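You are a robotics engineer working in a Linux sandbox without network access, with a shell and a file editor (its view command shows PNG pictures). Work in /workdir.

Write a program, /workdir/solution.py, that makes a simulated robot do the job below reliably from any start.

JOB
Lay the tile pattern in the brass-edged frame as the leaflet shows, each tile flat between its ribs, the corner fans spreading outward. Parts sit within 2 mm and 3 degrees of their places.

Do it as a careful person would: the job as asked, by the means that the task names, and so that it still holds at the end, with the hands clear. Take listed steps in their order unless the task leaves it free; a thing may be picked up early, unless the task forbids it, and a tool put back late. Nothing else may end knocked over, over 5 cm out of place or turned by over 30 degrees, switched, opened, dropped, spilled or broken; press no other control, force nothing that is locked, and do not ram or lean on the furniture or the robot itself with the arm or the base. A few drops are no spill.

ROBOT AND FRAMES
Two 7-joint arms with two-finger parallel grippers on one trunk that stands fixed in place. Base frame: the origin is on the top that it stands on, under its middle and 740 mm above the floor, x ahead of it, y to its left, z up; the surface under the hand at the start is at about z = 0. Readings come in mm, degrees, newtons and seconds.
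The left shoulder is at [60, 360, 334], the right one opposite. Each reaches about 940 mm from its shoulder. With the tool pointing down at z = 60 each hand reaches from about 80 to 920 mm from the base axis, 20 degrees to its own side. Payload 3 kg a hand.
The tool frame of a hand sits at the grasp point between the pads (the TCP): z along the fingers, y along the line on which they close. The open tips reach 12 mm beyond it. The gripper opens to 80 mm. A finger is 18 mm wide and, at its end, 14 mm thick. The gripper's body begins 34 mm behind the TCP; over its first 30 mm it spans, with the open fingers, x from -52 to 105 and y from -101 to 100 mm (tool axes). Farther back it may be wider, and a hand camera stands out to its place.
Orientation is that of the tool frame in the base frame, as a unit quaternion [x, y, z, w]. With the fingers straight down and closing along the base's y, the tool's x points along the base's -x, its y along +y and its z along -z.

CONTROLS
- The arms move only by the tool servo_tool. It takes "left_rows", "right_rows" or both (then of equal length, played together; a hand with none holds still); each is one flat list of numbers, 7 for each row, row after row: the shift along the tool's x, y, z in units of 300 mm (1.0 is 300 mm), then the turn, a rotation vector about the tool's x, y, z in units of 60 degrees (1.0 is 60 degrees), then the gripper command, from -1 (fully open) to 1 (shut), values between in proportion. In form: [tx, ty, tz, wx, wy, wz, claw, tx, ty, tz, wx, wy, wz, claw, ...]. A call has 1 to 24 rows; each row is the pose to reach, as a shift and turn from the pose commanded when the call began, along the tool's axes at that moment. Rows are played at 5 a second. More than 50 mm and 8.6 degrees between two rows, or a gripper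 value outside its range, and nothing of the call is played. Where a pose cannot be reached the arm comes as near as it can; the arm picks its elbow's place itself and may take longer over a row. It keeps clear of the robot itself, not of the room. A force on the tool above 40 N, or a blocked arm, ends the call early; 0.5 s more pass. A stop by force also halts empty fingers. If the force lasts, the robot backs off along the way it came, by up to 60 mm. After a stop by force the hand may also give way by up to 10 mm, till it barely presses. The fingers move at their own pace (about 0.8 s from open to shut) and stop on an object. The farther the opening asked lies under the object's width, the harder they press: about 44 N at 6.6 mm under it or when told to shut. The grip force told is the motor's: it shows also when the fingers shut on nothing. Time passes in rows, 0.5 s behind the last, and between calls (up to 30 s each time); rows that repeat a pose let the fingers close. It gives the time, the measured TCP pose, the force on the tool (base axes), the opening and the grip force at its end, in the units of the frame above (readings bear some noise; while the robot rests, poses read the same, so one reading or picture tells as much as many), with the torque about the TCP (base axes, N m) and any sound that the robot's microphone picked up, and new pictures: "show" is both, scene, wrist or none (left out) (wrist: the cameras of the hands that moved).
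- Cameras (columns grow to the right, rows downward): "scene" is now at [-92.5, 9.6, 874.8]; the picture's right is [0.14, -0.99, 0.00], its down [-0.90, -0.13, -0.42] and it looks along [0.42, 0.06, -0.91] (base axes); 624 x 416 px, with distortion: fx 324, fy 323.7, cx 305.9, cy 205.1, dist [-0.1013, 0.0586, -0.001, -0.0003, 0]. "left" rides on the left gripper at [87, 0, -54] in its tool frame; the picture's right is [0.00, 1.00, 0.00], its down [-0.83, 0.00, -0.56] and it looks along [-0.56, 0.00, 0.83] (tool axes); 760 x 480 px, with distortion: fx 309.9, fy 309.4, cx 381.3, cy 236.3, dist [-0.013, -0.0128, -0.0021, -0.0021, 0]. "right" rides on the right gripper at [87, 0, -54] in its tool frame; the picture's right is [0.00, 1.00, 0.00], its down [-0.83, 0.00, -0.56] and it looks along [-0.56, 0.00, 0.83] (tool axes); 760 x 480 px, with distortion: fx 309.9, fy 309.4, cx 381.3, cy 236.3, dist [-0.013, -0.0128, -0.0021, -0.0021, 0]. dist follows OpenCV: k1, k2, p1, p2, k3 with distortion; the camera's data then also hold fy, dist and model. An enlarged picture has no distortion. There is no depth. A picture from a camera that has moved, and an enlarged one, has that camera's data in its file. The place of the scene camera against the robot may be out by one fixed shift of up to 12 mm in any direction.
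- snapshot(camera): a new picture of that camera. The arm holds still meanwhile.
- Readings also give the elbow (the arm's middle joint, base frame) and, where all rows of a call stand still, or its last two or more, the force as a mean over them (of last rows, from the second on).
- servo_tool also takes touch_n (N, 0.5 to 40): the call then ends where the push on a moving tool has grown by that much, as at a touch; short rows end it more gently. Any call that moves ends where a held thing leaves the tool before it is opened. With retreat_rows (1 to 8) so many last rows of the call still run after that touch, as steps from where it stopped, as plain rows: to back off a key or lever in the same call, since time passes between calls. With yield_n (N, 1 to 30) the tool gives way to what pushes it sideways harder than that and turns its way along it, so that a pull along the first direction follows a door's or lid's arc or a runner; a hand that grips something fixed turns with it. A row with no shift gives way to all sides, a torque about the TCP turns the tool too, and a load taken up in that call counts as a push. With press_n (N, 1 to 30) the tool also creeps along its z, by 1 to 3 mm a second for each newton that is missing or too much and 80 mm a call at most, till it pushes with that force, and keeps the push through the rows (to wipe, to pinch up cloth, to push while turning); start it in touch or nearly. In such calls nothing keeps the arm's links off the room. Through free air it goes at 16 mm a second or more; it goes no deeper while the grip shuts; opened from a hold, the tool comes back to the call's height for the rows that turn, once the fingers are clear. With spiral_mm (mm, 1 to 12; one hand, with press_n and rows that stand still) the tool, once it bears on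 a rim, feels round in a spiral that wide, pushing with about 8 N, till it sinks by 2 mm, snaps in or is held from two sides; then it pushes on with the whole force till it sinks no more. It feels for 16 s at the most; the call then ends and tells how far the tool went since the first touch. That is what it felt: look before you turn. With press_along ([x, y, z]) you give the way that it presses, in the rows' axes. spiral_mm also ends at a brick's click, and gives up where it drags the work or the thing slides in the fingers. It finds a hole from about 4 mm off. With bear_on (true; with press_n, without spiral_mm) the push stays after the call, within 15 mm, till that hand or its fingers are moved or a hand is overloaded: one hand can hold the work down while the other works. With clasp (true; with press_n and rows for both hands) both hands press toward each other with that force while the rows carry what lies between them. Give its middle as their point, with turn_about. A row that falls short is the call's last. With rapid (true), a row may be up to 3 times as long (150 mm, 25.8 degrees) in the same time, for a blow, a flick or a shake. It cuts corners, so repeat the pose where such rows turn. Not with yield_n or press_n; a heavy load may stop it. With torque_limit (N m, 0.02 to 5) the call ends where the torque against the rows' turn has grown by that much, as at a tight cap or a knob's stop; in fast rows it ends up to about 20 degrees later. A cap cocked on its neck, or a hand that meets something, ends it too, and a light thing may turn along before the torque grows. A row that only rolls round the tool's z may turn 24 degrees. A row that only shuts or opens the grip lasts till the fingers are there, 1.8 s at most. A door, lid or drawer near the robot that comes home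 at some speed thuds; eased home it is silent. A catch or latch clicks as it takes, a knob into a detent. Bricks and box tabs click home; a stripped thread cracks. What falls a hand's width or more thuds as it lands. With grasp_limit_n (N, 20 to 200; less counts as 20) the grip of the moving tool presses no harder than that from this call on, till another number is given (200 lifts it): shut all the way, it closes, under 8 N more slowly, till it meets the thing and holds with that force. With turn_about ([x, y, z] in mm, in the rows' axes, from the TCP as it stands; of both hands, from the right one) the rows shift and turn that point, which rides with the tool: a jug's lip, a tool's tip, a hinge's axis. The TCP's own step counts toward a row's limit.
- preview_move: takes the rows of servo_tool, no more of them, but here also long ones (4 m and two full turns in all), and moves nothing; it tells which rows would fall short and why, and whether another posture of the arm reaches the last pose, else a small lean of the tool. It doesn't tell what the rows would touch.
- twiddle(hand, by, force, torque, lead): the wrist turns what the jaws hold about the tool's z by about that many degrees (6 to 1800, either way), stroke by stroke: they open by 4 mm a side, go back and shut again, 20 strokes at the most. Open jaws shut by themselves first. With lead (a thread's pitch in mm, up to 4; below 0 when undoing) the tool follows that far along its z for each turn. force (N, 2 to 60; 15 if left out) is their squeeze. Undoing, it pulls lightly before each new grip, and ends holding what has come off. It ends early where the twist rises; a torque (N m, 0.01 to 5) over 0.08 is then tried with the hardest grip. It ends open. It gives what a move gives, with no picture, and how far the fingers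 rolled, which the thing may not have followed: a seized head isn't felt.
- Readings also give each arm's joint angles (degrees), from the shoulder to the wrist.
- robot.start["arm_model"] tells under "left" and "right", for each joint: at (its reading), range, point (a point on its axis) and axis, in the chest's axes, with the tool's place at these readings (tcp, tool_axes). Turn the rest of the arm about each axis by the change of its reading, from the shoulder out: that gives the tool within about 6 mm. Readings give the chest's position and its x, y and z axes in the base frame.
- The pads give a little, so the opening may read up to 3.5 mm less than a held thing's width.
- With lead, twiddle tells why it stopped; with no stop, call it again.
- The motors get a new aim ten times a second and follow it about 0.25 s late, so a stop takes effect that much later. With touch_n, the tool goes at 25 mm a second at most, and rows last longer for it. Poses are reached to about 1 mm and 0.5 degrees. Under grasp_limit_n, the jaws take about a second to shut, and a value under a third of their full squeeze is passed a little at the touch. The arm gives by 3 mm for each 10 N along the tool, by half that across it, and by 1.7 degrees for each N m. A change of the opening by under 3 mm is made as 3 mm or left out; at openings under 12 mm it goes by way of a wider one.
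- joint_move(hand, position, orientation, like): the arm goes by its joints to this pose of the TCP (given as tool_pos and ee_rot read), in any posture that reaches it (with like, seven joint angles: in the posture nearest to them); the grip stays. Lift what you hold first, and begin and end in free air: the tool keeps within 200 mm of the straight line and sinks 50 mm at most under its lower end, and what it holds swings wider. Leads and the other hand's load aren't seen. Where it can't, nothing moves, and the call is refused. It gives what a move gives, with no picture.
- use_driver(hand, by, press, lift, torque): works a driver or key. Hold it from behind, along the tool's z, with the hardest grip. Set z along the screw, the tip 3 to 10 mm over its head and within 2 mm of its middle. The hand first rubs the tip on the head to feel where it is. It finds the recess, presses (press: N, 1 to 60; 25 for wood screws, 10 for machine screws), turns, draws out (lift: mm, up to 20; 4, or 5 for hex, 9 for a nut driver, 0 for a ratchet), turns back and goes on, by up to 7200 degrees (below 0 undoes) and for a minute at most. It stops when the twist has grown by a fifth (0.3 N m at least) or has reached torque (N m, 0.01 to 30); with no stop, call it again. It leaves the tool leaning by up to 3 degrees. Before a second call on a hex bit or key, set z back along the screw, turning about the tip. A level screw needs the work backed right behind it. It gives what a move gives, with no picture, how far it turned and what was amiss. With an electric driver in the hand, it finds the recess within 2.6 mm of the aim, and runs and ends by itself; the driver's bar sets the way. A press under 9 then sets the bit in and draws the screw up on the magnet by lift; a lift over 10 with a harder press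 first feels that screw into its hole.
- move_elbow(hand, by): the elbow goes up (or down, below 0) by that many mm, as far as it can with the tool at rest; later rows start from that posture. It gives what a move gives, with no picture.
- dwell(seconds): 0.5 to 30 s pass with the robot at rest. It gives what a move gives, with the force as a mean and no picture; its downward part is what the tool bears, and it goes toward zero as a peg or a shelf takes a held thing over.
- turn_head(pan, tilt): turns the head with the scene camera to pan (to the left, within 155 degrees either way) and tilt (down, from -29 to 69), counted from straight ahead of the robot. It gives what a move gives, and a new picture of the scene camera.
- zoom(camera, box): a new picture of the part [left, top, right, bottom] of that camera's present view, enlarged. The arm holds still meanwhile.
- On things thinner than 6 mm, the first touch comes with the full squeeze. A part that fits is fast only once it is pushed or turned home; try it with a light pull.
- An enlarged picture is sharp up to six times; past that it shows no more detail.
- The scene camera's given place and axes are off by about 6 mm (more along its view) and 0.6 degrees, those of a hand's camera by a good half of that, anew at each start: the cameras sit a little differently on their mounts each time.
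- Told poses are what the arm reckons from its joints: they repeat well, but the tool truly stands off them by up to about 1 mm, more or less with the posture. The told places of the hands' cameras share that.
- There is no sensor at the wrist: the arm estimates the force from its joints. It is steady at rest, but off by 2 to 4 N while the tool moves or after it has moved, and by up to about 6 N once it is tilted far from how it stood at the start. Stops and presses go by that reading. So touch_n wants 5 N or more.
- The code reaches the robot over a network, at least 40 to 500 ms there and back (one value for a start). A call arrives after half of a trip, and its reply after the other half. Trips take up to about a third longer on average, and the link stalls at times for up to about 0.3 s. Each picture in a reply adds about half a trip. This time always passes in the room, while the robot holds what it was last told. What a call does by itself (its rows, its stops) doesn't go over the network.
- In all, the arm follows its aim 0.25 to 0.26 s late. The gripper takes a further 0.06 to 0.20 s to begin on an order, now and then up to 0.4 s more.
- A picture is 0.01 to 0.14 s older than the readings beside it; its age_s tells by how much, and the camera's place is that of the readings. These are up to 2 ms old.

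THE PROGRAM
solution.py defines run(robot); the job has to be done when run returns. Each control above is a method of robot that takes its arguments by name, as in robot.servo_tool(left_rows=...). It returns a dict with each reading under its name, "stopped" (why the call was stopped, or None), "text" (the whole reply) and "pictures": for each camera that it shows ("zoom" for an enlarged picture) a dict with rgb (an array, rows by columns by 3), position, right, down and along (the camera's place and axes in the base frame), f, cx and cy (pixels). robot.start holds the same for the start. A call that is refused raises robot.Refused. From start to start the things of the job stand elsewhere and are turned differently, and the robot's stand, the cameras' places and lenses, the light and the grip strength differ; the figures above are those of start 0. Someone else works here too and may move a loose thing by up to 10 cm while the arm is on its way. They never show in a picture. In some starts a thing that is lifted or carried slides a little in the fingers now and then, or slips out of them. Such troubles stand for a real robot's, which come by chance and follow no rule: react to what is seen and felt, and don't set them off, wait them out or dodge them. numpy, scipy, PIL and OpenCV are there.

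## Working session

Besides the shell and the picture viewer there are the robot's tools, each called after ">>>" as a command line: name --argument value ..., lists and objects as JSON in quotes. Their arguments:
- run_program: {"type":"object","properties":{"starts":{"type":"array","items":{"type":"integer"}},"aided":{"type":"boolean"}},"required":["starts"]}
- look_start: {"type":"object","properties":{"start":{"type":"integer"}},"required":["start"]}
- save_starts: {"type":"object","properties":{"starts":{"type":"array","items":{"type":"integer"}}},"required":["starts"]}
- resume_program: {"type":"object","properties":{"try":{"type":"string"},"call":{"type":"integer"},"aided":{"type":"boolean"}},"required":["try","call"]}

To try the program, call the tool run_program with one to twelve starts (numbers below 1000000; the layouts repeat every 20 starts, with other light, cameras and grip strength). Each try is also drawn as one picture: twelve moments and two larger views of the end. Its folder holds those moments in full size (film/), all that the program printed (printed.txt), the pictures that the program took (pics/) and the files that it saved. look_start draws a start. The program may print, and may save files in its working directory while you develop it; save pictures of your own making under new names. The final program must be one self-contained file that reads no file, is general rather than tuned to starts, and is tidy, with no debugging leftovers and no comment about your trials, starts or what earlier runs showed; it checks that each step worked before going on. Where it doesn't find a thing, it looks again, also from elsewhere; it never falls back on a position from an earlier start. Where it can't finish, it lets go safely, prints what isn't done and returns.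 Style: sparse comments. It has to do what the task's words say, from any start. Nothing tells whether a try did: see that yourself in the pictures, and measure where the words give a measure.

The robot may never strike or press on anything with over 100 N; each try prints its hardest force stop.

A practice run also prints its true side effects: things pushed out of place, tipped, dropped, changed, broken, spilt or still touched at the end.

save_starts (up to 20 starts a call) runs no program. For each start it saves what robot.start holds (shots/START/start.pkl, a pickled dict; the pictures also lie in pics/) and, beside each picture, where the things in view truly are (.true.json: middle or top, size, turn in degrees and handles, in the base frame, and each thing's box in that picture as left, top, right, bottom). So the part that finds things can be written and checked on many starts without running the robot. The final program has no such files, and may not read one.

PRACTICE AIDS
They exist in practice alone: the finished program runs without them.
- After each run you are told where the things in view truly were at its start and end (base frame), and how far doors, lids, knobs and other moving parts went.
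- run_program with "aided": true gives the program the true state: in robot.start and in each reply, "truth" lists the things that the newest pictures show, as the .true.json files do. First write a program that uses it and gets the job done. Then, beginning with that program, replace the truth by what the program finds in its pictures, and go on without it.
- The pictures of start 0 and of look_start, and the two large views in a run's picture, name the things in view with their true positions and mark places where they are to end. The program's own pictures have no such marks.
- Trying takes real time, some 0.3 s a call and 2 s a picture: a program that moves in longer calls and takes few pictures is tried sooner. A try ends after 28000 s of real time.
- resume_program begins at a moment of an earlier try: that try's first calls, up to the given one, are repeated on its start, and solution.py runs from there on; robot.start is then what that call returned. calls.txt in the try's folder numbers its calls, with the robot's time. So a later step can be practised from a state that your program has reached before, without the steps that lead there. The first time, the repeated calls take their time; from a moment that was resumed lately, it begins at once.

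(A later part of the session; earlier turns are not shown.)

```bash
cd /workdir; cat dev/p4_job.py
```

```text
# The job

class Job:
    def __init__(self, robot):
        self.robot = robot
        self.arms = [Arm(robot, 'left'), Arm(robot, 'right')]
        self.head, self.head_mount = None, six()
        self.frame, self.leaflet = None, None
        self.loose, self.laid, self.confirmed = [], [], []
        self.lost_at, self.stuck_in = None, None
        self.failed, self.phantoms = [], []

    # Getting about

    def room(self):
        """The leaflet, its foot and the counter behind it."""
        return [Box(self.leaflet @ at(pitch=CARD_LEAN) @ at(2, 0, CARD_LENGTH / 2),
                    (2, CARD_WIDTH / 2, CARD_LENGTH / 2)),
                Box(self.leaflet @ at(CARD_FOOT / 2, 0, 3), (CARD_FOOT / 2, CARD_WIDTH / 2, 3)),
                Box(matrix(self.frame) @ at(555, 0, 290), (200, 1500, 30))]

    def own_body(self):
        bases = [Box(at(arm.shoulder[0] - 20, arm.shoulder[1], 200), (95, 100, 200)) for arm in self.arms]
        return bases + [Box(at(z=450), (45, 45, 450))]

    def seated(self, pocket, frame):
        return Tile(pocket.kind, matrix(frame) @ at(pocket.x, pocket.y, BED, pocket.yaw))

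    def known_tiles(self):
        return self.loose + [self.seated(pocket, self.frame) for pocket in self.laid]

    def on_table(self, without=None, frame_top=BRASS):
        boxes = [tile_box(tile) for tile in self.known_tiles() if tile is not without]
        return boxes + [Box(matrix(self.frame), (FRAME_HALF, FRAME_HALF, 10)),
                        Box(matrix(self.frame), (101, 101, frame_top))]

    def routes(self, arm, start, goal):
        """Ever longer lists of stops from start to goal, within reach and clear of the room."""
        hulls, boxes = arm.hulls(), self.room() + self.own_body()
        ends = clearance(matrix([start, goal]), hulls, boxes)
        least_slack = min(8, arm.slack([start, goal])) - 1
        options = [[start, goal]]
        for count in (1, 2) * 250:
            shares = np.sort(RANDOM.uniform(-0.3, 1.3, (count, 3)).clip(0, 1), 0)
            vias = start + shares[:, [0, 0, 1, 2, 2, 2]] * (goal - start)
            vias[:, :2] += RANDOM.normal(0, RANDOM.uniform(20, 170), (count, 2))
            options.append([start, *vias, goal])
        lengths = [norm(np.diff(stops, axis=0) * (1, 1, 1, 3, 3, 3), axis=1).sum() for stops in options]
        shortest = 0
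        for k in np.argsort(lengths):
            path = between(options[k], 15, 8)
            if lengths[k] < shortest or arm.slack(path) < least_slack:
                continue
            wanted = np.min([ends[0] + 0.1 * norm(path - start, axis=1),
                             ends[1] + 0.1 * norm(path - goal, axis=1)], 0).clip(None, 20) - 1
            if all((clearance(matrix(path[n::4]), hulls, boxes) > wanted[n::4]).all()
                   for n in range(min(4, len(path)))):
                shortest = lengths[k] + 90
                yield options[k][1:]

    def way(self, arm, start, goal, before=(), after=()):
        """A route that the robot confirms along with the moves before and after it, or None."""
        return next((stops for stops in islice(self.routes(arm, start, goal), 3)
                     if arm.reaches([*before, *stops, *after])), None)

    def unwind(self, arm):
        """Bring the arm by its joints back to its parked posture, keeping clear of the room."""
        boxes = self.room() + self.own_body() + [Box(at(), (2000, 2000, BED + THICK))]
        low, high = (arm.model['range'] + (3, -3)).T
        for scatter in np.linspace(0, 50, 600):
            if abs(arm.joints - arm.parked_joints).max() < 12:
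                return
            via = arm.joints + RANDOM.uniform(0.1, 0.6) * (arm.parked_joints - arm.joints)
            via = np.clip(via + RANDOM.normal(0, scatter, 7), low, high)
            postures = between([arm.joints, via, arm.parked_joints], 3, 6)
            poses = arm.hand_poses(postures)
            free = clearance(poses, arm.hulls(), boxes)
            now = clearance(arm.hand_poses(arm.joints[None]), arm.hulls(), boxes)
            if (free > np.minimum(now + np.arange(len(free)), 40)).all() and abs(poses[:, :2, 3]).max() < 760:
                note('unwind', arm.name, scatter, len(postures))
                arm.take_postures(postures[::-6][::-1])
        raise Retry(f'the {arm.name} arm cannot get back to its parked posture')

    def travel(self, arm, goal):
        stops = self.way(arm, arm.aim, goal)
        if stops is None:
            self.unwind(arm)
            stops = self.way(arm, arm.aim, goal)
        if stops is None:
            raise Retry(f'no free way for the {arm.name} arm')
        arm.go(*stops)

    def park(self, *arms):
        for arm in arms:
            if abs(arm.pose - arm.parking).max() > 25:
                self.travel(arm, arm.parking)
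            self.unwind(arm)

    def make_way_for(self, arm):
        self.park(*[other for other in self.arms if other is not arm])

    def look_from(self, arm, q):
        """A view with shut fingers from this pose, or None if the hand cannot go there."""
        if arm.slack(q) < 0 or clearance(matrix(q), HAND_HULLS + finger_hulls(0), self.room())[0] < 15:
            return None
        self.make_way_for(arm)
        stops = self.way(arm, arm.aim, q)
        if stops is None:
            return None
        arm.opening = 0
        arm.go(*stops)
        return arm.look()

    # Finding things

    def scene(self, points):
        self.head.pose = self.head.told @ matrix(self.head_mount)
        picture = self.robot.zoom(camera='scene', box=zoom_box(self.head, points))['pictures']['zoom']
        return View(picture, matrix(self.head_mount))

    def frame_view(self, half):
        return self.scene(placed(matrix(self.frame), block((-half, half), (-half, half), (0, BED + THICK))))

    def prepare(self):
        for arm in self.arms:
            arm.opening = 0
            drawn_back = six(400, arm.pose[1], max(arm.pose[2], 320))
            arm.go(drawn_back, six(380, 480 * arm.side, 300, 30 * arm.side), arm.parking)
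            arm.parked_joints = arm.joints
            note('parked', arm.joints)
        for pan, tilt in ((0, 65), (0, 55), (25, 62), (-25, 62)):
            self.head = View(self.robot.turn_head(pan=pan, tilt=tilt)['pictures']['scene'], np.eye(4))
            self.frame = find_frame([self.head])
            self.leaflet = None if self.frame is None else find_leaflet(self.head, self.frame)
            if self.leaflet is not None:
                break
        else:
            raise Stuck('the frame and its leaflet were not found')
        close_up = self.frame_view(200)
        self.frame = rough = calibrate([close_up], six(), self.frame, six(), six(10, 10, 0, 3), (6, 5, 3, 2))[1]
        for arm in self.arms:
            if not (self.calibrate_arm(arm, 0) or self.calibrate_arm(arm, 25)):
                raise Stuck(f'the {arm.name} camera does not make out the brass edge')
            self.frame = np.mean([a.frame for a in self.arms if a.frame is not None], 0)
            shift = six(*(self.frame - rough)[:3] @ close_up.told[:3, :3])
            self.head_mount = calibrate([close_up], shift, self.frame, six(9, 9, 9, 0.6, 0.6, 0.6),
                                        six(), (6, 4, 3, 2))[0]
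            self.head.pose = self.head.told @ matrix(self.head_mount)
            self.update_leaflet(self.head)

    def update_leaflet(self, view):
        leaflet = find_leaflet(view, self.frame)
        if leaflet is not None:
            self.leaflet = leaflet

    def calibrate_arm(self, arm, higher):
        """Learn the camera's mount and the frame's pose and height as this arm reckons them."""
        side = arm.side
        spots = [(0, 0, 160, 0, 25), (-20, 0, 65, 0), (50, -70, 80, 0), (50, 70, 80, 0),
                 (30, 50 * side, 80, -90 * side), (-60, 50 * side, 80, -90 * side),
                 (0, -30 * side, 65, -90 * side), (-60, -70, 80, -180 * side),
                 (-60, 70, 80, -180 * side), (-10, 0, 65, -180 * side)]
        views = [view for spot in spots if (view := self.look_from(arm, self.frame + six(*spot) + six(z=higher)))]
        frame = find_frame(views) if len(views) > 3 else None
        if frame is None:
            return False
        spreads = six(5, 5, 8, 0.5, 0.5, 0.5), six(10, 10, 0, 3)
        mount, frame, good = calibrate(views, six(), np.r_[frame[:3], self.frame[3:]], *spreads, (8, 6, 4, 3))
        if good:
            above = frame + six(z=55, yaw=-90 * side)
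            self.travel(arm, above)
            touch = arm.feel(above - six(z=37), BED + TIP)
            note('bed', arm.name, touch)
            if touch is not None and abs(touch - BED - TIP) < 3:
                frame[2] = touch - BED - TIP
            arm.go(above)
            arm.mount, arm.frame, _ = calibrate(views, mount, frame, *spreads, (2.5, 1.5))
        return good

    def free_pockets(self, kind):
        return [pocket for pocket in POCKETS if pocket.kind == kind and pocket not in self.laid]

    def missing(self):
        """Kinds of which fewer loose tiles are known than the pattern still needs."""
        return [kind for kind in SIZE
                if sum(tile.kind == kind for tile in self.loose) < len(self.free_pockets(kind))]

    def forget(self, tile):
        self.loose = [other for other in self.loose if other is not tile]
        self.lost_at = tile.pose[:3, 3]

    def scan(self, view, xs, ys):
        points = ground(np.arange(*xs, 2.0), np.arange(*ys, 2.0), 7)
        hidden = behind_leaflet(self.leaflet, view.pose[:3, 3], points)
        hidden |= abs(placed(inv(matrix(self.frame)), points)[..., :2]).max(-1) < 104
        for _, tile in sorted(find_tiles(view, points, hidden, self.missing()), key=lambda f: -f[0]):
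            if any(norm(tile.pose[:3, 3] - place) < 15 for place in self.phantoms):
                continue
            rivals = [other for other in self.loose
                      if clearance(np.eye(4), [tile_points(tile)], [tile_box(flattened(other))])[0] < -4]
            # Glare can make a green tile pass for cream, never the other way round.
            if tile.kind == 'green' and [other.kind for other in rivals] == ['cream']:
                self.forget(rivals.pop())
            if not rivals:
                self.loose.append(tile)

    def survey(self):
        """Find the tiles that lie on the table: by the head's camera, then by the hands'."""
        self.park(*self.arms)
        self.loose = [tile for tile in self.loose if not is_flat(tile)]
        x, y = self.frame[:2]
        self.update_leaflet(self.scene(block((x - 130, x + 350), (y - 300, y + 300), (0,))))
        for ys in ((y - 260, y + 260), (y + 110, y + 660), (y - 660, y - 110)):
            self.scan(self.scene(block((70, x + 350), ys, (0,))), (40, x + 355), (ys[0] - 60, ys[1] + 60))
        for spot, arm in product(range(5), self.arms):
            s = arm.side
            q = [six(380, 300 * s, 190, 0, 30), six(x + 180, y + 400 * s, 190, 0, 20),
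                 six(380, 530 * s, 190, 20 * s, 30), six(300, 90 * s, 190, -30 * s, 30),
                 six(x - 10, y, 190, 0, 25)][spot]
            if self.missing() and (view := self.look_from(arm, q)):
                self.scan(view, (max(40, q[0] - 320), min(x + 355, q[0] + 260)), (q[1] - 340, q[1] + 340))
        self.lost_at = None

    def look_around(self, kind, near):
        """Look for one tile from several sides; it may lie tilted on other things."""
        views = []
        for arm, height in product(sorted(self.arms, key=lambda a: norm(a.pose[:2] - near[:2])), (120, 190)):
            for turn in (0, -60, -120, -180):
                yaw = arm.bearing(near) + (turn + 50) * arm.side
                if len(views) < 4 and (view := self.look_from(arm, six(*near[:2], height, yaw))):
                    views.append(view)
        tile = find_fallen(views, kind, near, self.on_table(None, BED)) if len(views) > 1 else None
        if tile is not None:
            self.loose.append(flattened(tile) if is_flat(tile) else tile)

    def search(self, kind):
        """Look for a tile where it was lost, then all over the table, then on the frame."""
        near, self.lost_at = self.lost_at, None
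        if near is not None:
            self.look_around(kind, near)
        if kind in self.missing():
            self.survey()
        for x, y in ((0, 0), (0, 130), (0, -130)):
            if kind in self.missing():
                self.look_around(kind, placed(matrix(self.frame), (x, y, 0)))

    # Planning

    def effort(self, arm, line, hulls):
        """A cost for a short move of the hand, or None if it is out of reach or not clear."""
        slack = arm.slack(line)
        if slack < 0 or any(other is arm and norm(line[0] - q) < 6 for other, q in self.failed):
            return None
        free = clearance(matrix(line), hulls, self.room()).min()
        if free < 5 or placed(matrix(line[0]), np.vstack(HAND_HULLS))[:, 2].min() < 6:
            return None
        cramped = max(0, 40 - clearance(matrix(line), hulls, self.own_body()).min())
        if cramped > 75:
            return None
        return (150 / free + 60 / (slack + 3) + 0.6 * cramped + norm(line[0, :2] - arm.shoulder[:2]) / 70
                + 2 * (abs(arm.pose[1]) > 650))

    def grasps(self, tile, around, pitches):
        """The ways to pinch a loose tile that keep the hand clear, with a cost for each."""
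        length, width = SIZE[tile.kind]
        yaw = values(tile.pose)[3]
        shifts = (0, -2, 2) if length == width else np.array([0, -1, 1, -2, 2]) * length / 12
        fits = list(product((BITE,) if is_flat(tile) else (BITE, 7, 5, 3.5), (10, 6)))
        for turn, pitch, shift in product(range(-360, 361, 90 if length == width else 180), pitches, shifts):
            for bite, play in fits:
                q = values(tile.pose @ at(yaw=turn) @ at(shift, 0, THICK - bite + tip_depth(pitch), 0, pitch),
                           yaw + turn)
                line = np.array([backed_off(q, d) for d in (0, 20, 40, HOVER)])
                hulls = HAND_HULLS + finger_hulls(width + play)
                snug = clearance(matrix(line[:2]), hulls, around).min()
                if snug > (2 if play > 6 else 0.6) and placed(matrix(q), np.vstack(hulls))[:, 2].min() > 0.5:
                    for arm in self.arms:
                        if (effort := self.effort(arm, line, hulls)) is not None:
                            cost = effort + 8 / snug + 10 - play + 3 * (BITE - bite) + 40 * abs(shift) / length
                            yield Grasp(cost + 0.3 * abs(pitch), arm, tile, q, width + play)
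                    break

    def placings(self, grasp, pocket):
        """Costs, tile poses and hand poses with which a grasped tile goes into the pocket."""
        arm, tile = grasp.arm, grasp.tile
        for turn in range(0, 360, SYMMETRY[tile.kind]):
            target = self.seated(pocket, arm.frame).pose @ at(yaw=turn)
            q = values(target @ inv(tile.pose) @ matrix(grasp.pose), arm.bearing(target[:3, 3]) - 45 * arm.side)
< truncated lines 290-324 >
...    product(np.arange(190, x + 200, 25), np.arange(-500, 501, 25), (0, -45, 45, -90, 90))])
        shape = [tile_points(Tile(tile.kind, np.eye(4)))]
        spots = spots[(clearance(matrix(spots), shape, self.on_table(tile) + self.room() + self.own_body()) > 26)
                      & (norm((spots - now)[:, :2], axis=1) > 25)]
        for spot in sorted(spots, key=lambda s: norm((s - now)[:4]) + norm(s[:2] - (x, y))):
            if self.difficulty(tile, spot, (0,)) < 20:
                yield spot

    def resting_place(self, arm, tile, q, spots):
        """The first hand pose that puts a tile held at q on one of the spots, or None."""
        yaw, around = values(tile.pose)[3], self.on_table(tile)
        for spot in spots:
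            goal = values(matrix(spot) @ inv(tile.pose) @ matrix(q), q[3] + spot[3] - yaw)
            if (arm.slack([goal, backed_off(goal, HOVER)]) > 10
                    and clearance(matrix(goal), HAND_HULLS, self.room() + self.own_body())[0] > 20
                    and clearance(matrix(goal), HAND_HULLS + finger_hulls(52), around)[0] > 5):
                return goal
        return None

    # Handling

    def recognise(self, arm, tile):
        """The tile as the hovering hand's camera sees it."""
        length, width = SIZE[tile.kind]
        views = [arm.look(placed(tile.pose, block((-length / 2 - 25, length / 2 + 25), (-45, 45), (0, THICK))))]
        seen = fit_tile(views, tile, six(4, 4, 0, 3))[0] if is_flat(tile) else tile
        seen, quality = fit_tile(views, seen, six(1.5, 1.5, 0.3, 1.5))
        note('hover', tile.kind, values(inv(tile.pose) @ seen.pose), quality)
        if quality < (0.33 if is_flat(tile) else 0.2) or (
                tile.kind == 'corner' and norm(onto_fan(views[0], seen)[0].pose - seen.pose) > 0.1):
            self.phantoms.append(tile.pose[:3, 3])
            raise Retry(f'the {tile.kind} tile is not where it was')
        return seen

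    def pick(self, grasp, stops):
        """Take a tile by its sides and measure how it sits in the hand."""
        arm, tile = grasp.arm, grasp.tile
        arm.opening = grasp.opening
        arm.go(*stops)
        self.forget(tile)
        self.failed.append((arm, grasp.pose))
        seen = self.recognise(arm, tile)
        q = values(seen.pose @ inv(tile.pose) @ matrix(grasp.pose), grasp.pose[3])
        arm.settle(backed_off(q, 20), six(1, 1, 3, 1, 1.5, 1.5))
        if is_flat(tile):
            table = q[2] - THICK + BITE
            touch = arm.feel(backed_off(q, -9), table)
            note('table', touch and touch - table)
            if touch is None or abs(touch - table) > 2.5:
                raise Retry('something is in the way of the fingers')
            seen = Tile(tile.kind, at(z=touch - table) @ seen.pose)
            arm.settle(q + six(z=touch - table), six(1.5, 0.8, 0.8, 1, 1, 1))
        elif (touch := arm.feel(q, q[2] + 5)) is not None and touch > q[2] + 3:
            raise Retry('something is in the way of the fingers')
        arm.grip(0)
        if abs(arm.gap - SIZE[tile.kind][1]) > 4:
            arm.grip(grasp.opening)
            raise Retry(f'the fingers missed the {tile.kind} tile')
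        self.failed.pop()
        arm.held = centred(Tile(tile.kind, inv(matrix(arm.pose)) @ seen.pose))
        note('grip', arm.gap, values(arm.held.pose))
        if is_flat(tile):
            self.measure(arm, six(0.8, 0.4, 0.2, 0.3))
        arm.go(backed_off(arm.aim, 38))
        if not is_flat(tile):
            self.measure(arm, six(1, 0.3, 1, 0.3, 2))

    def measure(self, arm, spread):
        """Update the held tile's pose from a picture; the spread is in the hand's axes."""
        if abs(arm.gap - SIZE[arm.held.kind][1]) > 4:
            raise Retry(f'the {arm.held.kind} tile slipped out')
        hand = matrix(arm.pose)
        tile = Tile(arm.held.kind, hand @ arm.held.pose)
        points = tile_points(tile)
        views = [arm.look(points + 9 * np.sign(points - points.mean(0)))]
        if abs(arm.held.pose[0, 1]) > 0.5:
            spread = spread[[1, 0, 2, 3, 5, 4]]
        tile = fit_tile(views, tile, spread)[0]
        tile, quality = fit_tile(views, tile, spread / 3)
        note('held', values(inv(hand) @ tile.pose), quality)
        if quality > 0.3:
            arm.held = centred(Tile(tile.kind, inv(hand) @ tile.pose))
        return quality > 0.3

    def set_down(self, arm, q):
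        self.travel(arm, backed_off(q, 38))
        arm.feel(backed_off(q, -6), q[2] + 4)
        tile = flattened(Tile(arm.held.kind, matrix(arm.pose) @ arm.held.pose))
        arm.held = None
        self.loose.append(tile)
        arm.grip(SIZE[tile.kind][1] + 12)
        arm.rise(HOVER)

    def lay(self, arm, pocket, target, yaw):
        """Lower the held tile over its pocket till the fingers or the tile touch, and let go."""
        def hand_for(height):
            return values(target @ at(z=height) @ inv(arm.held.pose), yaw)

        self.travel(arm, hand_for(26))
        if not (self.measure(arm, six(0.1, 0.3, 2, 0.3, 2)) or self.measure(arm, six(4, 0.3, 4, 0.3, 8))):
            raise Retry(f'the {pocket.kind} tile has shifted in the fingers')
        lowest = max(arm.frame[2] + BED + THICK + TIP, hand_for(0)[2])
        ready = hand_for(max(8, lowest + 3 - hand_for(0)[2]))
        arm.settle(ready, six(0.35, 0.35, 1, 14 / SIZE[pocket.kind][0] + 0.1, 0.7, 0.7))
        note('aim', ready - arm.pose)
        touch = arm.feel(arm.aim - six(z=14), lowest)
        note('down', touch and touch - lowest)
        arm.held, self.lost_at = None, target[:3, 3]
        arm.grip(SIZE[pocket.kind][1] + 8)
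        arm.go(arm.aim + six(z=10))
        self.press_home(arm, pocket, six(*target[:2, 3], 0, yaw))

    def press_home(self, arm, pocket, q):
        """Press on a tile, and rub it about if it stands proud, till it is level with the rest."""
        level = arm.frame[2] + BED + THICK + TIP
        over = six(*q[:2], level + 10, q[3])
        arm.go(over)
        arm.grip(0)
        for reach in (2, 4, None):
            touch = arm.feel(over - six(z=14), level + (reach != 2) * 3, 8)
            note('press', touch and touch - level)
            if touch is None or touch < level + 0.75 or reach is None:
                break
            arm.rub([arm.aim + reach * six(*xy) for xy in RUBBING], 7)
            arm.go(over)
        arm.rise(level + 35)
        if touch is None or abs(touch - level) > 1:
            self.stuck_in = pocket
            raise Retry(f'the {pocket.kind} tile does not lie flat')
        self.laid.append(pocket)
        self.lost_at, self.failed, self.phantoms = None, [], []

    def touches(self, point, shift, pitches):
        """Arms, poses and approaches with which shut fingers press on a point and move by a shift."""
        options = []
        for arm, yaw, pitch in product(self.arms, range(-240, 241, 30), pitches):
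            q = six(*point, yaw, pitch) + six(z=tip_depth(pitch))
            line = np.array([q, q + shift / 2, q + shift, backed_off(q, HOVER)])
            if (effort := self.effort(arm, line, HAND_HULLS + finger_hulls(0))) is not None:
                options.append((effort + 0.2 * pitch, arm, q))
        for _, arm, q in sorted(options, key=lambda option: option[0])[:15]:
            if (stops := self.approach(arm, q, q + shift)) is not None:
                yield arm, q, stops

    def drag(self, tile, goal):
        """Slide a tile that cannot be pinched under the fingertips; says if that was possible."""
        shift = six(*goal[:2] - tile.pose[:2, 3])
        for arm, q, stops in self.touches(placed(tile.pose, (0, 0, THICK)), shift, (0, 20, 40, 50)):
            note('DRAG', tile.kind, arm.name, q, shift)
            arm.opening = 0
            arm.go(*stops)
            self.forget(tile)
            arm.go(backed_off(q, 14))
            if arm.feel(backed_off(q, -6), q[2] + 3) is not None:
                arm.rub([arm.aim + shift], 7)
                self.lost_at, self.stuck_in = arm.pose[:3], None
            arm.rise(q[2] + 50)
            return True
        return False

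    # The steps

    def misfit(self, tile, pocket):
        """How far a tile's corners are from their places in a pocket, seen from above."""
        place = self.seated(pocket, self.frame).pose
        return min(norm((tile_points(Tile(tile.kind, place @ at(yaw=turn))) - tile_points(tile))[::2, :2],
                        axis=1).max() for turn in range(0, 360, SYMMETRY[tile.kind]))

    def finish_in_place(self, tiles, pockets):
        for tile, pocket in product(tiles, pockets):
            if pocket is not self.stuck_in and self.misfit(tile, pocket) < 4:
                top = placed(self.seated(pocket, self.frame).pose, (0, 0, THICK))
                for arm, q, stops in self.touches(top, six(), (0,)):
                    note('INPLACE', pocket, arm.name, q)
                    arm.go(*stops)
                    self.forget(tile)
                    self.press_home(arm, pocket, q)
                    return True
        return False

    def carry_straight(self, tiles, pockets):
        for cost, grasp, pocket, target, q in self.direct_plans(tiles, pockets)[:60]:
            if (stops := self.approach(grasp.arm, grasp.pose, q)) is not None:
                note('PLAN', pocket, grasp.arm.name, grasp.pose, q[3], cost)
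                self.pick(grasp, stops)
                self.lay(grasp.arm, pocket, target, q[3])
                return True
        return False

    def carry_aside(self, tiles, pockets):
        """Move a tile that only a leaning hand can take to a better place."""
        for tile in tiles:
            spots = list(islice(self.spare_spots(tile), 40))
            grasps = self.grasps(tile, self.on_table(tile), (0, 10, -10, 20, -20, 30, 40))
            for grasp in sorted(grasps, key=lambda g: g.cost)[:25]:
                goal = self.resting_place(grasp.arm, tile, grasp.pose, spots)
                if goal is not None and (stops := self.approach(grasp.arm, grasp.pose, goal)) is not None:
                    note('RELAY', tile.kind, grasp.arm.name, grasp.pose, goal, grasp.cost)
                    self.pick(grasp, stops)
                    self.set_down(grasp.arm, goal)
                    return True
        return False

    def slide_aside(self, tiles, pockets):
        for tile in tiles:
            now, shape = values(tile.pose), [tile_points(Tile(tile.kind, np.eye(4)))]
            if is_flat(tile):
                boxes = self.on_table(tile) + self.room()
                least = min(2, clearance(tile.pose, shape, boxes)[0])
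                ring = [now + far * six(np.cos(a), np.sin(a))
                        for far in (35, 60, 90) for a in np.arange(16) * np.pi / 8]
                goals = sorted((spot for spot in ring
                                if clearance(matrix(between([now, spot], 8, 8)), shape, boxes).min() >= least),
                               key=lambda spot: self.difficulty(tile, spot, (0, 20, -20, 40)))
            else:
                pocket = min(pockets, key=lambda p: self.misfit(tile, p))
                downhill = six(*unit(tile.pose[:2, 2] + RANDOM.normal(0, 0.04, 2)))
                if self.misfit(tile, pocket) < 16:
                    goals = [values(self.seated(pocket, self.frame).pose)]
                else:
                    goals = [now + downhill * (35 if tile_points(tile)[:, 2].min() < 4 else -20)]
            if any(self.drag(tile, goal) for goal in goals[:3]):
                return True
        return False

    def advance(self):
        """Do the next thing for the first pocket that is still free."""
        kind = next(pocket.kind for pocket in POCKETS if pocket not in self.laid)
        if kind in self.missing():
            self.search(kind)
        for _ in range(2):
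            if all(tile.kind != kind for tile in self.loose):
                self.phantoms = []
                self.search(kind)
        tiles = [tile for tile in self.loose if tile.kind == kind]
        if not tiles:
            raise Stuck(f'no {kind} tile is in sight with its glazed face up')
        tiles = [tile for tile in tiles if not is_flat(tile)] or tiles
        for means in (self.finish_in_place, self.carry_straight, self.carry_aside, self.slide_aside):
            if means(tiles, self.free_pockets(kind)):
                return
        self.failed = []
        self.forget(tiles[0])
        raise Retry(f'no way to take a {kind} tile')

    def empty_hands(self):
        """After a mishap: get clear, and put down or note the loss of what was held."""
        for arm in self.arms:
            arm.rise(HOVER)
            if arm.held is None:
                continue
            arm.grip(0)
            tile = Tile(arm.held.kind, matrix(arm.pose) @ arm.held.pose)
            if abs(arm.gap - SIZE[tile.kind][1]) < 4:
                goal = self.resting_place(arm, tile, arm.pose, self.spare_spots(tile))
                self.set_down(arm, six(*arm.pose[:2], TIP, arm.pose[3]) if goal is None else goal)
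                tile = self.loose[-1]
            arm.held = None
            self.forget(tile)

    def inspect(self):
        """Compare the frame with the pattern; a pocket in doubt is taken up again, once."""
        self.park(*self.arms)
        view = self.frame_view(170)
        reference = shades(view.rgb)['reference']
        for pocket in POCKETS:
            tile = self.seated(pocket, self.frame)
            note('inspect', pocket, likeness(view, tile, reference))
            if pocket not in self.confirmed and likeness(view, tile, reference) < 0.45:
                self.confirmed.append(pocket)
                self.laid.remove(pocket)
                self.lost_at = tile.pose[:3, 3]
        return len(self.laid) == len(POCKETS)

    def work(self):
        self.prepare()
        self.survey()
        idle = 0
        while idle < 14:
            done = len(self.laid)
            try:
                self.empty_hands()
                if done < len(POCKETS):
                    self.advance()
                elif self.inspect():
                    return
            except Retry as trouble:
                note('RETRY', trouble)
                print('Trying again:', trouble)
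            idle = 0 if len(self.laid) > done else idle + 1
        raise Stuck('the work makes no headway')

    def give_up(self, reason):
        left = [pocket.kind for pocket in POCKETS if pocket not in self.laid]
        print(f'Not finished, since {reason}. Still to lay: {", ".join(left) or "nothing"}.')
        try:
            if self.leaflet is not None:
                self.empty_hands()
                self.park(*self.arms)
        except Retry as trouble:
            print('The hands are not parked:', trouble)


def run(robot):
    job = Job(robot)
    try:
        job.work()
    except (Stuck, Retry, robot.Refused) as reason:
        job.give_up(reason)
```

```bash
cd /workdir; cat dev/p2_vision.py; cat dev/hook.py
```

```text
# Vision

def sample(image, pixels):
    return cv2.remap(image, pixels.astype(np.float32), None, cv2.INTER_LINEAR, borderValue=(np.nan,) * 4)


class View:
    """A picture with its camera; what the given hulls cover reads as NaN."""

    def __init__(self, picture, mount, hulls=()):
        self.told = np.eye(4)
        axes = np.array([picture['right'], picture['down'], picture['along']]).T
        self.told[:3, :3] = Rotation.from_matrix(axes).as_matrix()
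        self.told[:3, 3] = picture['position']
        self.focal = np.array([picture['f'], picture.get('fy', picture['f'])])
        self.centre = np.array([picture['cx'], picture['cy']])
        self.dist = picture.get('dist', [0] * 5)
        self.pose = self.told @ mount
        self.rgb = cv2.GaussianBlur(np.asarray(picture['rgb'], np.float32), (0, 0), 0.6)
        covered = np.zeros(self.rgb.shape[:2], np.uint8)
        for hull in hulls:
            cv2.fillConvexPoly(covered, cv2.convexHull(np.round(self.project(hull)).astype(np.int32)), 1)
        self.rgb[covered > 0] = np.nan

    def project(self, points):
        local = placed(inv(self.pose), points)
        flat = np.clip(local[..., :2] / np.maximum(local[..., 2:], 1e-3), -1.7, 1.7)
        x, y = flat[..., 0], flat[..., 1]
        k1, k2, p1, p2, k3 = self.dist
        r2 = x * x + y * y
        gain = 1 + r2 * (k1 + r2 * (k2 + r2 * k3))
        bent = np.stack([x * gain + 2 * p1 * x * y + p2 * (r2 + 2 * x * x),
                         y * gain + 2 * p2 * x * y + p1 * (r2 + 2 * y * y)], -1)
        return np.where(abs(flat) < 1.7, bent * self.focal + self.centre, np.sign(flat) * 2e4)

    def colours(self, points):
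        return sample(self.rgb, self.project(points))

    def across(self, points, tangents, offsets):
        """Colour profiles across edges, with the edges' pixels and normals."""
        pixels = self.project(points)
        along = unit(self.project(points + tangents) - pixels)
        normals = along[:, ::-1] * (1, -1)
        line = pixels[:, None] + normals[:, None] * offsets[:, None]
        profiles = np.mean([sample(self.rgb, line + k * along[:, None]) for k in (-2, -1, 0, 1, 2)], 0)
        return profiles, pixels, normals


def ground(xs, ys, z):
    return np.stack(np.broadcast_arrays(xs[:, None], ys[None, :], float(z)), -1)


def shades(rgb, reference=None):
    """How much each sample is of each glaze, judged against the wood of the table."""
    logs = np.log(rgb + 6)
    tones = np.stack([logs[..., 0] - logs[..., 1], logs[..., 2] - logs[..., 1], logs[..., 1]], -1)
    if reference is None:
        wood = (abs(tones[..., 0] - 0.33) < 0.15) & (abs(tones[..., 1] + 0.6) < 0.2)
        reference = np.median(tones[wood], 0) if wood.sum() > 50 else np.array([0.33, -0.58, 4.3])
    red, pale, light = np.moveaxis(np.nan_to_num(tones - reference), -1, 0)
    hue = red + 0.45 * np.maximum(pale, 0)
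    neutral = ramp(pale, 0.1, 0.22) * ramp(abs(hue), 0.3, 0.15)
    ochre = ramp(-pale, 0.2, 0.4) * ramp(light, -0.9, -0.6)
    border = ramp(hue, 0.17, 0.4)
    return {'green': ramp(-hue, 0.12, 0.3), 'border': border,
            'cream': neutral * ramp(light, -0.25, 0.05), 'ochre': ochre,
            'flower': np.maximum(ochre, 0.6 * border), 'corner': np.maximum(neutral, ochre),
            'white': neutral * ramp(light, 0.05, 0.25), 'black': neutral * ramp(light, -0.6, -0.95),
            'bed': ramp(pale, 0.12, 0.25), 'reference': reference}


def rectangles(evidence, size, step, yaws, least, rim=8.0):
    """Peaks (score, row, column, yaw) where a rectangle is filled and its rim is not."""
    reach = int((norm(size) / 2 + 2 * rim) / step)
    x, y = np.mgrid[-reach:reach + 1, -reach:reach + 1] * step
    scores = []
    for a in np.radians(yaws):
        out = np.maximum(abs(x * np.cos(a) + y * np.sin(a)) - size[0] / 2,
                         abs(y * np.cos(a) - x * np.sin(a)) - size[1] / 2)
        inside, outside = ramp(out, 0, -step), ramp(abs(out - rim), rim / 2 + step, rim / 2)
        kernel = inside / inside.sum() - outside / outside.sum()
        scores.append(cv2.filter2D(evidence.astype(np.float32), -1, kernel,
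                                   borderType=cv2.BORDER_CONSTANT))
    best, turn = np.max(scores, 0), np.argmax(scores, 0)
    window = np.ones((int(size[1] / step) | 1,) * 2, np.uint8)
    peaks = np.argwhere((best == cv2.dilate(best, window)) & (best > least))
    return sorted(((best[i, j], i, j, yaws[turn[i, j]]) for i, j in peaks), reverse=True)[:12]


def tile_edges(kind, eye):
    """Edges (points, tangent, sharp) that a tile shows to an eye given in its own axes."""
    middle = np.array([0, 0, 7.0])
    half = np.r_[SIZE[kind], 10] / 2 - ROUNDING
    basis, spread = np.eye(3), np.linspace(-0.92, 0.92, 14)[:, None]
    edges = []
    for i, sj, sk in product(range(3), (-1, 1), (-1, 1)):
        j, k = (i + 1) % 3, (i + 2) % 3
        facing = int(sj * (eye - middle)[j] > half[j]) + int(sk * (eye - middle)[k] > half[k])
        if not facing:
            continue
        outward = sj * basis[j] + sk * basis[k]
        points = middle + outward * half + basis[i] * half * (spread[1::3] if i == 2 else spread)
        grazing = unit(np.cross(basis[i], eye - points[0]))
        bulge = unit(outward) if facing == 2 else grazing * np.sign(grazing @ outward)
        edges.append((points + ROUNDING * bulge, basis[i], facing == 1))
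        if outward[2] < 0:
            edges.append((points * (1, 1, 0) + 0.55 * outward * (1, 1, 0), basis[i], False))
    for radius in FAN_RADII if kind == 'corner' else ():
        a = np.radians(45 + 36 * spread)
        arc = np.hstack([np.cos(a), np.sin(a), 0 * a])
        edges.append((radius * arc + (FAN_CENTRE, FAN_CENTRE, THICK), np.cross(basis[2], arc), True))
    return edges


def edge_responses(view, pose, edges, moves):
    """For each edge point: colour steps across it, their slope in each move, and if it is seen."""
    points = np.vstack([p for p, _, _ in edges])
    tangents = np.vstack([np.broadcast_to(t, p.shape) for p, t, _ in edges]) @ pose[:3, :3].T
    _, pixels, normals = view.across(placed(pose, points), tangents, np.zeros(1))
    slopes = np.array([((view.project(placed(pose @ matrix(move / 100), points)) - pixels) * normals).sum(1)
                       for move in moves]).T * 100
    step = np.clip(3 * np.percentile(norm(slopes, axis=1), 90) / 45, 0.33, 3.3)
    profiles = view.across(placed(pose, points), tangents, np.arange(-50, 51) * step)[0]
    blur = max(1.0 / step, 1.6)
    profiles /= np.nan_to_num(profiles, nan=60).mean(1, keepdims=True) + 12
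    jump = 2.5 * blur * norm(gaussian_filter1d(profiles, blur, axis=1, order=1, truncate=3), axis=2)
    return np.nan_to_num(jump / (jump + 0.3), nan=0.15), slopes / step, ~np.isnan(jump[:, 50])


def fit_edges(views, pose, edges_of, spread):
    """Pose near the given one that puts a thing's edges on colour steps, and each edge's support."""
    for share, soft in ((1, 0.4), (0.35, 0.3), (0.12, 0.0), (0.05, 0.0)):
        moves = np.diag(spread)[spread > 0] * share
        shown = [edges_of(placed(inv(pose), view.pose[:3, 3])) for view in views]
        parts = [edge_responses(view, pose, edges, moves) for view, edges in zip(views, shown)]
        response, slopes, seen = (np.concatenate(part) for part in zip(*parts))
        edges = sum(shown, [])
        weights = np.concatenate([[1 if sharp else soft] * len(p) for p, _, sharp in edges]) * seen
        mean, scatter, index = np.zeros(len(moves)), np.eye(len(moves)), np.arange(len(seen))
        for count in (3000, 1500, 800, 500, 400, 300, 300, 300):
            tries = RANDOM.multivariate_normal(mean, scatter, count, method='cholesky')
            place = np.clip(tries @ slopes.T + 50, 0, 99.99)
            low = place.astype(int)
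            found = response[index, low] * (low + 1 - place) + response[index, low + 1] * (place - low)
            score = found @ weights / max(weights.sum(), 1) - 0.003 * (tries ** 2).sum(1) * share
            elite = tries[np.argsort(-score)[:40]]
            mean = elite[:10].mean(0)
            scatter = 1.3 * (elite - mean).T @ (elite - mean) / 40 + 1e-8 * np.eye(len(moves))
        pose = pose @ matrix(mean @ moves)
    there = np.rint(slopes @ mean + 50).astype(int)[:, None] + np.arange(-3, 4)
    there = response[index[:, None], np.clip(there, 0, 100)].max(1)
    parts = np.split(np.where(seen, there, np.nan), np.cumsum([len(p) for p, _, _ in edges])[:-1])
    support = [np.nanmean(part) for part, (_, _, sharp) in zip(parts, edges)
               if sharp and np.isfinite(part).sum() > 5]
    return pose, np.array(support)


def fit_tile(views, tile, spread):
    """The tile moved onto its edges in the views, and how well its outline is borne out."""
    pose, support = fit_edges(views, tile.pose, lambda eye: tile_edges(tile.kind, eye), spread)
    quality = np.sort(support)[:2 * len(views)].mean() if len(support) > 1 else 0.0
    return Tile(tile.kind, pose), quality


def top_face(view, tile):
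    length, width = SIZE[tile.kind]
    points = ground(np.arange(2.5 - length / 2, length / 2 - 2), np.arange(2.5 - width / 2, width / 2 - 2), THICK)
    return points, view.colours(placed(tile.pose, points))


def onto_fan(view, tile, turns=(0, 90, 180, 270)):
    """A corner tile turned so that its fan matches the view best, and how well that is."""
    options = []
    for turn in turns:
        turned = Tile(tile.kind, tile.pose @ at(yaw=turn))
        points, rgb = top_face(view, turned)
        radius = norm(points[..., :2] - FAN_CENTRE, axis=-1)
        fan = 0.6 * (radius < FAN_RADII[0]) + ((radius > FAN_RADII[1]) & (radius < FAN_RADII[2]))
        seen = ~np.isnan(rgb[..., 0])
        match = np.corrcoef(fan[seen], rgb[..., 0][seen])[0, 1] if seen.mean() > 0.6 else 0
        options.append((turned, np.nan_to_num(match)))
    return max(options, key=lambda option: option[1])


def likeness(view, tile, reference):
    """How well the view shows this tile's top face where it is thought to be."""
    if tile.kind == 'corner':
        return onto_fan(view, tile, (0,))[1]
    face = shades(top_face(view, tile)[1], reference)
    if tile.kind == 'flower':
        return min(1, 1.5 * face['ochre'].mean(), 5 * face['border'].mean())
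    return face[tile.kind].mean()


def find_tiles(view, points, hidden, kinds):
    """Tiles (score, tile) of these kinds that lie whole within a grid of points on the table."""
    rgb = view.colours(points)
    rgb[hidden] = np.nan
    shade = shades(rgb)
    step = points[1, 0, 0] - points[0, 0, 0]
    found = []
    for kind in kinds:
        length, width = SIZE[kind]
        yaws = np.arange(0, 90 if length == width else 180, 6 if length > 100 else 9)
        for score, i, j, yaw in rectangles(shade[kind], (length, width), step, yaws, 0.5):
            tile = Tile(kind, at(*points[i, j, :2], 0, yaw))
            if kind == 'corner':
                tile = onto_fan(view, tile, range(0, 360, 15))[0]
            tile, quality = fit_tile([view], tile, six(2.5, 2.5, 0, 120 / length + 2))
            if kind == 'corner':
                tile = onto_fan(view, tile)[0]
            match = likeness(view, tile, shade['reference'])
            note('cand', kind, values(tile.pose)[[0, 1, 3]], score, quality, match)
            if quality > 0.35 and match > 0.5:
                found.append((score + quality + match, tile))
    return found


def sweep(views, kind, layers):
    """For layers of points in space: the look of a tile's face, and edges as doubled angles."""
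    total, count = 0, 0
    for view in views:
        shade = shades(view.rgb)
        face = {'cream': (shade['white'] + shade['cream']) / 2,
                'corner': np.max([shade['black'], shade['white'], shade['ochre']], 0)}.get(kind, shade[kind])
        image = np.dstack([face, np.log(cv2.GaussianBlur(view.rgb, (0, 0), 0.9) + 12)]).astype(np.float32)
        volume = np.array([sample(image, view.project(layer)) for layer in layers])
        dx, dy = np.gradient(volume[..., 1:], axis=(1, 2))
        edges = np.stack([(dx * dx - dy * dy).sum(-1), (2 * dx * dy).sum(-1)], -1)
        size = np.sqrt(norm(edges, axis=-1, keepdims=True)) + 1e-6
        volume = np.concatenate([volume[..., :1], edges / size / (size + 0.07)], -1)
        seen = np.isfinite(volume).all(-1, keepdims=True)
        total, count = total + np.where(seen, volume, 0), count + seen
    return total / np.maximum(count, 2)


def heights(boxes, points):
    """How high the boxes stand over points on the table."""
    return np.max([(abs(placed(inv(box.pose), points)[..., :2]) < box.half[:2]).all(-1)
                   * (box.pose[2, 3] + box.half[2]) for box in boxes], 0)


def find_fallen(views, kind, near, boxes):
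    """The tile that rests near a point at any height and tilt, on the table or the boxes, or None."""
    step, reach = 1.5, 110
    xs, ys = near[:2, None] + step * np.arange(-reach, reach + 1)
    layers = [ground(xs, ys, z) for z in np.arange(0, 57, step)]
    volume, floor = sweep(views, kind, layers), heights(boxes, layers[0])
    half, along = np.r_[SIZE[kind], 0] / 2, np.linspace(-0.85, 0.85, 8)
    rim = np.vstack([block(along, (-1,), (0,)), block(along, (1,), (0,)), block((-1, 1), along, (0,))]) * half
    inside = block(along, (-0.7, 0, 0.7), (0,)) * half

    def cells(poses, points, z):
        world = (points + (0, 0, z)) @ poses[:, :3, :3].swapaxes(1, 2) + poses[:, None, :3, 3]
        index = np.rint((world - layers[0][0, 0]) / step).astype(int)[..., [2, 0, 1]]
        return tuple(np.moveaxis(index.clip(0, np.array(volume.shape[:3]) - 1), -1, 0))

    def scores(poses, volume):
        turn = 2 * np.arctan2(poses[:, 1, :1], poses[:, 0, :1])
        edges = volume[cells(poses, rim, THICK)]
        edges = (edges[..., 1] * np.cos(turn) + edges[..., 2] * np.sin(turn)).reshape(-1, 4, 8).mean(2)
        outline = np.sqrt((edges * (-1, -1, 1, 1)).clip(0, None) + 0.02).mean(1)
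        face = volume[cells(poses, inside, THICK)][..., 0].mean(1)
        z, x, y = cells(poses, inside, 0)
        gaps = z * step - floor[x, y]
        sunk, afloat = (-gaps - 1.5).clip(0, None).mean(1), (gaps.min(1) - 6).clip(0, None)
        astray = (poses[:, 2, 2] < 0.75) | (abs(poses[:, :2, 3] - near[:2]).max(1) > 130) | (poses[:, 2, 3] < -3)
        return outline * (0.3 + face) - 0.15 * sunk - 0.03 * afloat - 0.003 * poses[:, 2, 3] - astray

    starts = six(*near[:2]) + RANDOM.uniform(-1, 1, (120000, 6)) * six(125, 125, 0, 90)
    below = floor[cells(matrix(starts), inside, 0)[1:]]
    starts[:, 2] = (below.max(1) + below.mean(1)) / 2 + RANDOM.uniform(0, 3, len(starts))
    poses = matrix(starts)
    for blur, keep in ((2.5, 150), (1.2, 60), (0.5, 30)):
        soft = gaussian_filter(volume, (blur, blur, blur, 0)) * (1, 1 + blur, 1 + blur)
        poses = poses[np.argsort(-scores(poses, soft))[:keep]]
        for shrink in blur * 0.8 ** np.arange(6):
            jitter = RANDOM.normal(size=(keep, 40, 6)) * six(1.5, 1.2, 1.2, 60 / half[0], 60 / half[0], 3)
            tries = np.concatenate([poses[:, None], poses[:, None] @ matrix(jitter * shrink)], 1)
            found = scores(tries.reshape(-1, 4, 4), soft).reshape(keep, -1)
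            poses = tries[np.arange(keep), found.argmax(1)]
    tile = Tile(kind, poses[found.max(1).argmax()])
    if kind == 'corner':
        tile = max((onto_fan(view, tile) for view in views), key=lambda option: option[1])[0]
    tile, quality = fit_tile(views, tile, six(1, 1, 1, 1, 1.5, 2))
    match = sorted(likeness(view, tile, shades(view.rgb)['reference']) for view in views)[-2]
    note('fallen', kind, values(tile.pose), found.max(), quality, match)
    return tile if found.max() > 0.82 and quality > 0.33 and match > 0.6 else None


def mosaic(views, points):
    """The mean colour of each point in the views that show it."""
    rgb = np.array([view.colours(points) for view in views])
    count = np.isfinite(rgb).sum(0)
    return np.nansum(rgb, 0) / np.where(count > 0, count, np.nan)


def find_frame(views):
    """Rough pose of the frame from its grey bed, or None."""
    points = ground(np.arange(120, 700, 3.0), np.arange(-450, 450, 3.0), BED)
    shade = shades(mosaic(views, points))
    for _, i, j, yaw in rectangles(shade['bed'], (194, 194), 3.0, np.arange(-20, 21, 2), 0.6, 12):
        return six(*points[i, j, :2], 0, yaw)
    return None


def brass_points(view, frame, window):
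    """Points (side, edge, place along it, pixel, normal) on the brass strip's two outlines."""
    rows, along, offsets = [], np.linspace(-90, 90, 46), np.arange(-30, 30.1, 0.25)
    for side in range(4):
        pose = matrix(frame) @ at(yaw=90 * side)
        eye = placed(inv(pose), view.pose[:3, 3])[0]
        for edge, sign in ((0 if eye < 94 else 1, 1), (2 if eye < 100 else 3, -1)):
            out, up = BRASS_EDGES[edge]
            points = placed(pose, np.c_[0 * along + out, along, 0 * along + up])
            rgb, pixels, normals = view.across(points, pose[:3, 1], offsets)
            scale = ((view.project(points + pose[:3, 0]) - pixels) * normals).sum(1)[:, None]
            brass = (rgb[..., 1] - rgb[..., 2]) / (rgb[..., 1] + rgb[..., 2] + 10)
            rise = np.nan_to_num(gaussian_filter1d(brass, 2, axis=1, order=1)) * 4 * sign * np.sign(scale)
            best = np.where(abs(offsets) < np.clip(window * abs(scale), 1.5, 29), rise, -1).argmax(1)
            for n, k in enumerate(best):
                before, peak, after = rise[n, k - 1:k + 2]
                if peak > max(0.035, before, after):
                    shift = offsets[k] + 0.125 * (before - after) / (before - 2 * peak + after)
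                    rows.append([side, edge, along[n], *(pixels[n] + shift * normals[n]), *normals[n]])
    return np.array(rows).reshape(-1, 7)


def calibrate(views, mount, frame, mount_spread, frame_spread, windows):
    """Fit a camera's mount and the frame's pose to the brass edges in the views."""
    spread = np.r_[mount_spread, frame_spread]
    guess, free = np.r_[mount, frame], np.flatnonzero(spread)

    def state(x):
        full = guess.copy()
        full[free] += x * spread[free]
        for view in views:
            view.pose = view.told @ matrix(full[:6])
        return full[:6], full[6:]

    def misfits(x):
        pose, parts = matrix(state(x)[1]), [x]
        for view, rows in zip(views, seen):
            angle, (out, up) = rows[:, 0] * np.pi / 2, BRASS_EDGES[rows[:, 1].astype(int)].T
            points = np.c_[out * np.cos(angle) - rows[:, 2] * np.sin(angle),
                           out * np.sin(angle) + rows[:, 2] * np.cos(angle), up]
            parts.append(((view.project(placed(pose, points)) - rows[:, 3:5]) * rows[:, 5:]).sum(1))
        return np.concatenate(parts)

    x = np.zeros(len(free))
    for window in windows:
        frame = state(x)[1]
        seen = [brass_points(view, frame, window) for view in views]
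        fit = least_squares(misfits, x, loss='soft_l1', f_scale=0.5)
        x = fit.x
    good = (abs(fit.fun[len(x):]) < 1.5).sum() / len(views)
    note('calib', len(views), *state(x), good, np.median(abs(fit.fun)))
    return (*state(x), good > 120)


def leaflet_edges(eye):
    lean = np.radians(CARD_LEAN)
    up, share = np.array([np.sin(lean), 0, np.cos(lean)]), np.linspace(0.03, 0.97, 30)[:, None]
    edges = [(CARD_EDGE + (share - 0.5) * (0, CARD_WIDTH, 0), np.array([0, 1.0, 0]), True)]
    return edges + [(CARD_EDGE + (0, y, 0) + up * 90 * share[::2], up, True)
                    for y in (-CARD_WIDTH / 2, CARD_WIDTH / 2)]


def find_leaflet(view, frame):
    """Pose of the middle of the leaflet's lower edge, or None."""
    points = ground(frame[0] + np.arange(110, 330, 2.0), frame[1] + np.arange(-400, 400, 2.0), CARD_EDGE[2])
    white = shades(view.colours(points))['bed'].astype(np.float32)
    span = int(CARD_WIDTH / 2)
    strip = cv2.blur(white, (span, 5), borderType=cv2.BORDER_CONSTANT)
    score = strip[6:] - strip[:-6]
    i, j = np.unravel_index(score.argmax(), score.shape)
    pose, support = fit_edges([view], at(*points[i + 3, j, :2]), leaflet_edges, six(3, 8, 0, 2))
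    note('leaflet', values(pose), score[i, j], support)
    return pose if len(support) == 3 and np.sort(support)[1] > 0.3 else None


def behind_leaflet(leaflet, eye, points):
    """Which points on the table the leaflet hides from the eye, or stands on."""
    card = inv(leaflet @ at(pitch=CARD_LEAN))
    start, ends = placed(card, eye), placed(card, points)
    share = start[0] / np.where(abs(start[0] - ends[..., 0]) < 1e-6, 1e-6, start[0] - ends[..., 0])
    hits = start + share[..., None] * (ends - start)
    foot = placed(inv(leaflet), points)
    return ((share > 0) & (share < 1) & (abs(hits[..., 1]) < CARD_WIDTH / 2 + 3) & (hits[..., 2] < CARD_LENGTH + 5)
            | (abs(foot[..., 0] - CARD_FOOT / 2) < CARD_FOOT / 2) & (abs(foot[..., 1]) < CARD_WIDTH / 2))



# ---- development hook ----
import pickle as _pk, time as _tm, traceback as _tb
np.set_printoptions(precision=2, suppress=True, linewidth=200)
_LOG = open('log.txt', 'w'); _REC = []; _N = [0]; _T0 = _tm.process_time()
def note(*a):
    print(_N[0], *[round(float(x), 2) if isinstance(x, (float, np.floating)) else x for x in a], file=_LOG, flush=True)
class _Proxy:
    def __init__(s, r): s._r = r; s.start = r.start; s.Refused = r.Refused
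    def __getattr__(s, name):
        f = getattr(s._r, name)
        def call(**kw):
            r = f(**kw); _N[0] += 1
            for p in r.get('pictures', {}).values(): p['_n'] = _N[0]
            if name == 'preview_move':
                for k in r:
                    if 'fall short' in k: note('  preview', str(r[k])[:230])
            if r.get('stopped') and 'as much as was asked' not in r['stopped']: note('  STOP', r['stopped'][:200])
            for k in r:
                if 'sound' in k or 'heard' in k: note('  SOUND', r[k])
            _REC.append(('call', _N[0], name, {k: v for k, v in kw.items() if 'rows' not in k}, {k: v for k, v in r.items() if k != 'pictures'}))
            return r
        return call
_vi = View.__init__
def _vinit(s, picture, mount, hulls=()):
    _vi(s, picture, mount, hulls); s._src = ({k: v for k, v in picture.items() if k != 'rgb'}, mount, hulls)
View.__init__ = _vinit
_ft = fit_tile
def fit_tile(views, tile, spread):
    r = _ft(views, tile, spread)
    import sys
    _REC.append(('fit', _N[0], sys._getframe(1).f_code.co_name, [v._src for v in views], tuple(tile), spread, tuple(r[0]), r[1])); return r
_ff = find_fallen
def find_fallen(views, kind, near, known):
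    r = _ff(views, kind, near, known); _REC.append(('fallen', _N[0], [v._src for v in views], kind, near, [tuple(b) for b in known], r and tuple(r))); return r
_cal = calibrate
def calibrate(views, *a):
    r = _cal(views, *a); _REC.append(('cal', _N[0], [v._src for v in views], a, r)); return r
_SEED = 1; _INJ = [None]; _PD, _PM, _PS = 0.3, 0.15, 0.03
_lay = Job.lay
def _lay2(s, arm, pocket, target, yaw):
    g = _INJ[0]
    if g is not None:
        u = g.uniform()
        if u < _PD:
            end = values(target @ at(z=26) @ inv(arm.held.pose), yaw)
            k = g.uniform(0.45, 1.0); q = arm.aim + k * (end - arm.aim); q[2] = end[2]; q[:2] += g.normal(0, 6, 2)
            s.travel(arm, q); note('INJECT drop', arm.held.kind, q)
            arm.grip(SIZE[arm.held.kind][1] + 10)
            raise Retry('injected drop')
        if u < _PD + _PM:
            a = g.uniform(0, 6.28); d = g.uniform(2, 4.0)
            note('INJECT misplace', d * np.cos(a), d * np.sin(a))
            target = at(d * np.cos(a), d * np.sin(a)) @ target
    return _lay(s, arm, pocket, target, yaw)
Job.lay = _lay2
_cs = Job.carry_straight
def _cs2(s, tiles, pockets):
    g = _INJ[0]
    if g is not None and g.uniform() < _PS and is_flat(tiles[0]):
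        note('INJECT slide')
        if s.slide_aside(tiles, pockets): return True
    return _cs(s, tiles, pockets)
Job.carry_straight = _cs2
_run = run
def run(robot):
    if 'truth' in robot.start: _INJ[0] = np.random.default_rng(int(sum(abs(v) for v in robot.start['left_tool_pos']) * 10) + _SEED)
    try: _run(_Proxy(robot))
    except Exception: note(_tb.format_exc()); print(_tb.format_exc()[-400:])
    note('END cpu', _tm.process_time() - _T0); _pk.dump(_REC, open('rec.pkl', 'wb'))
```

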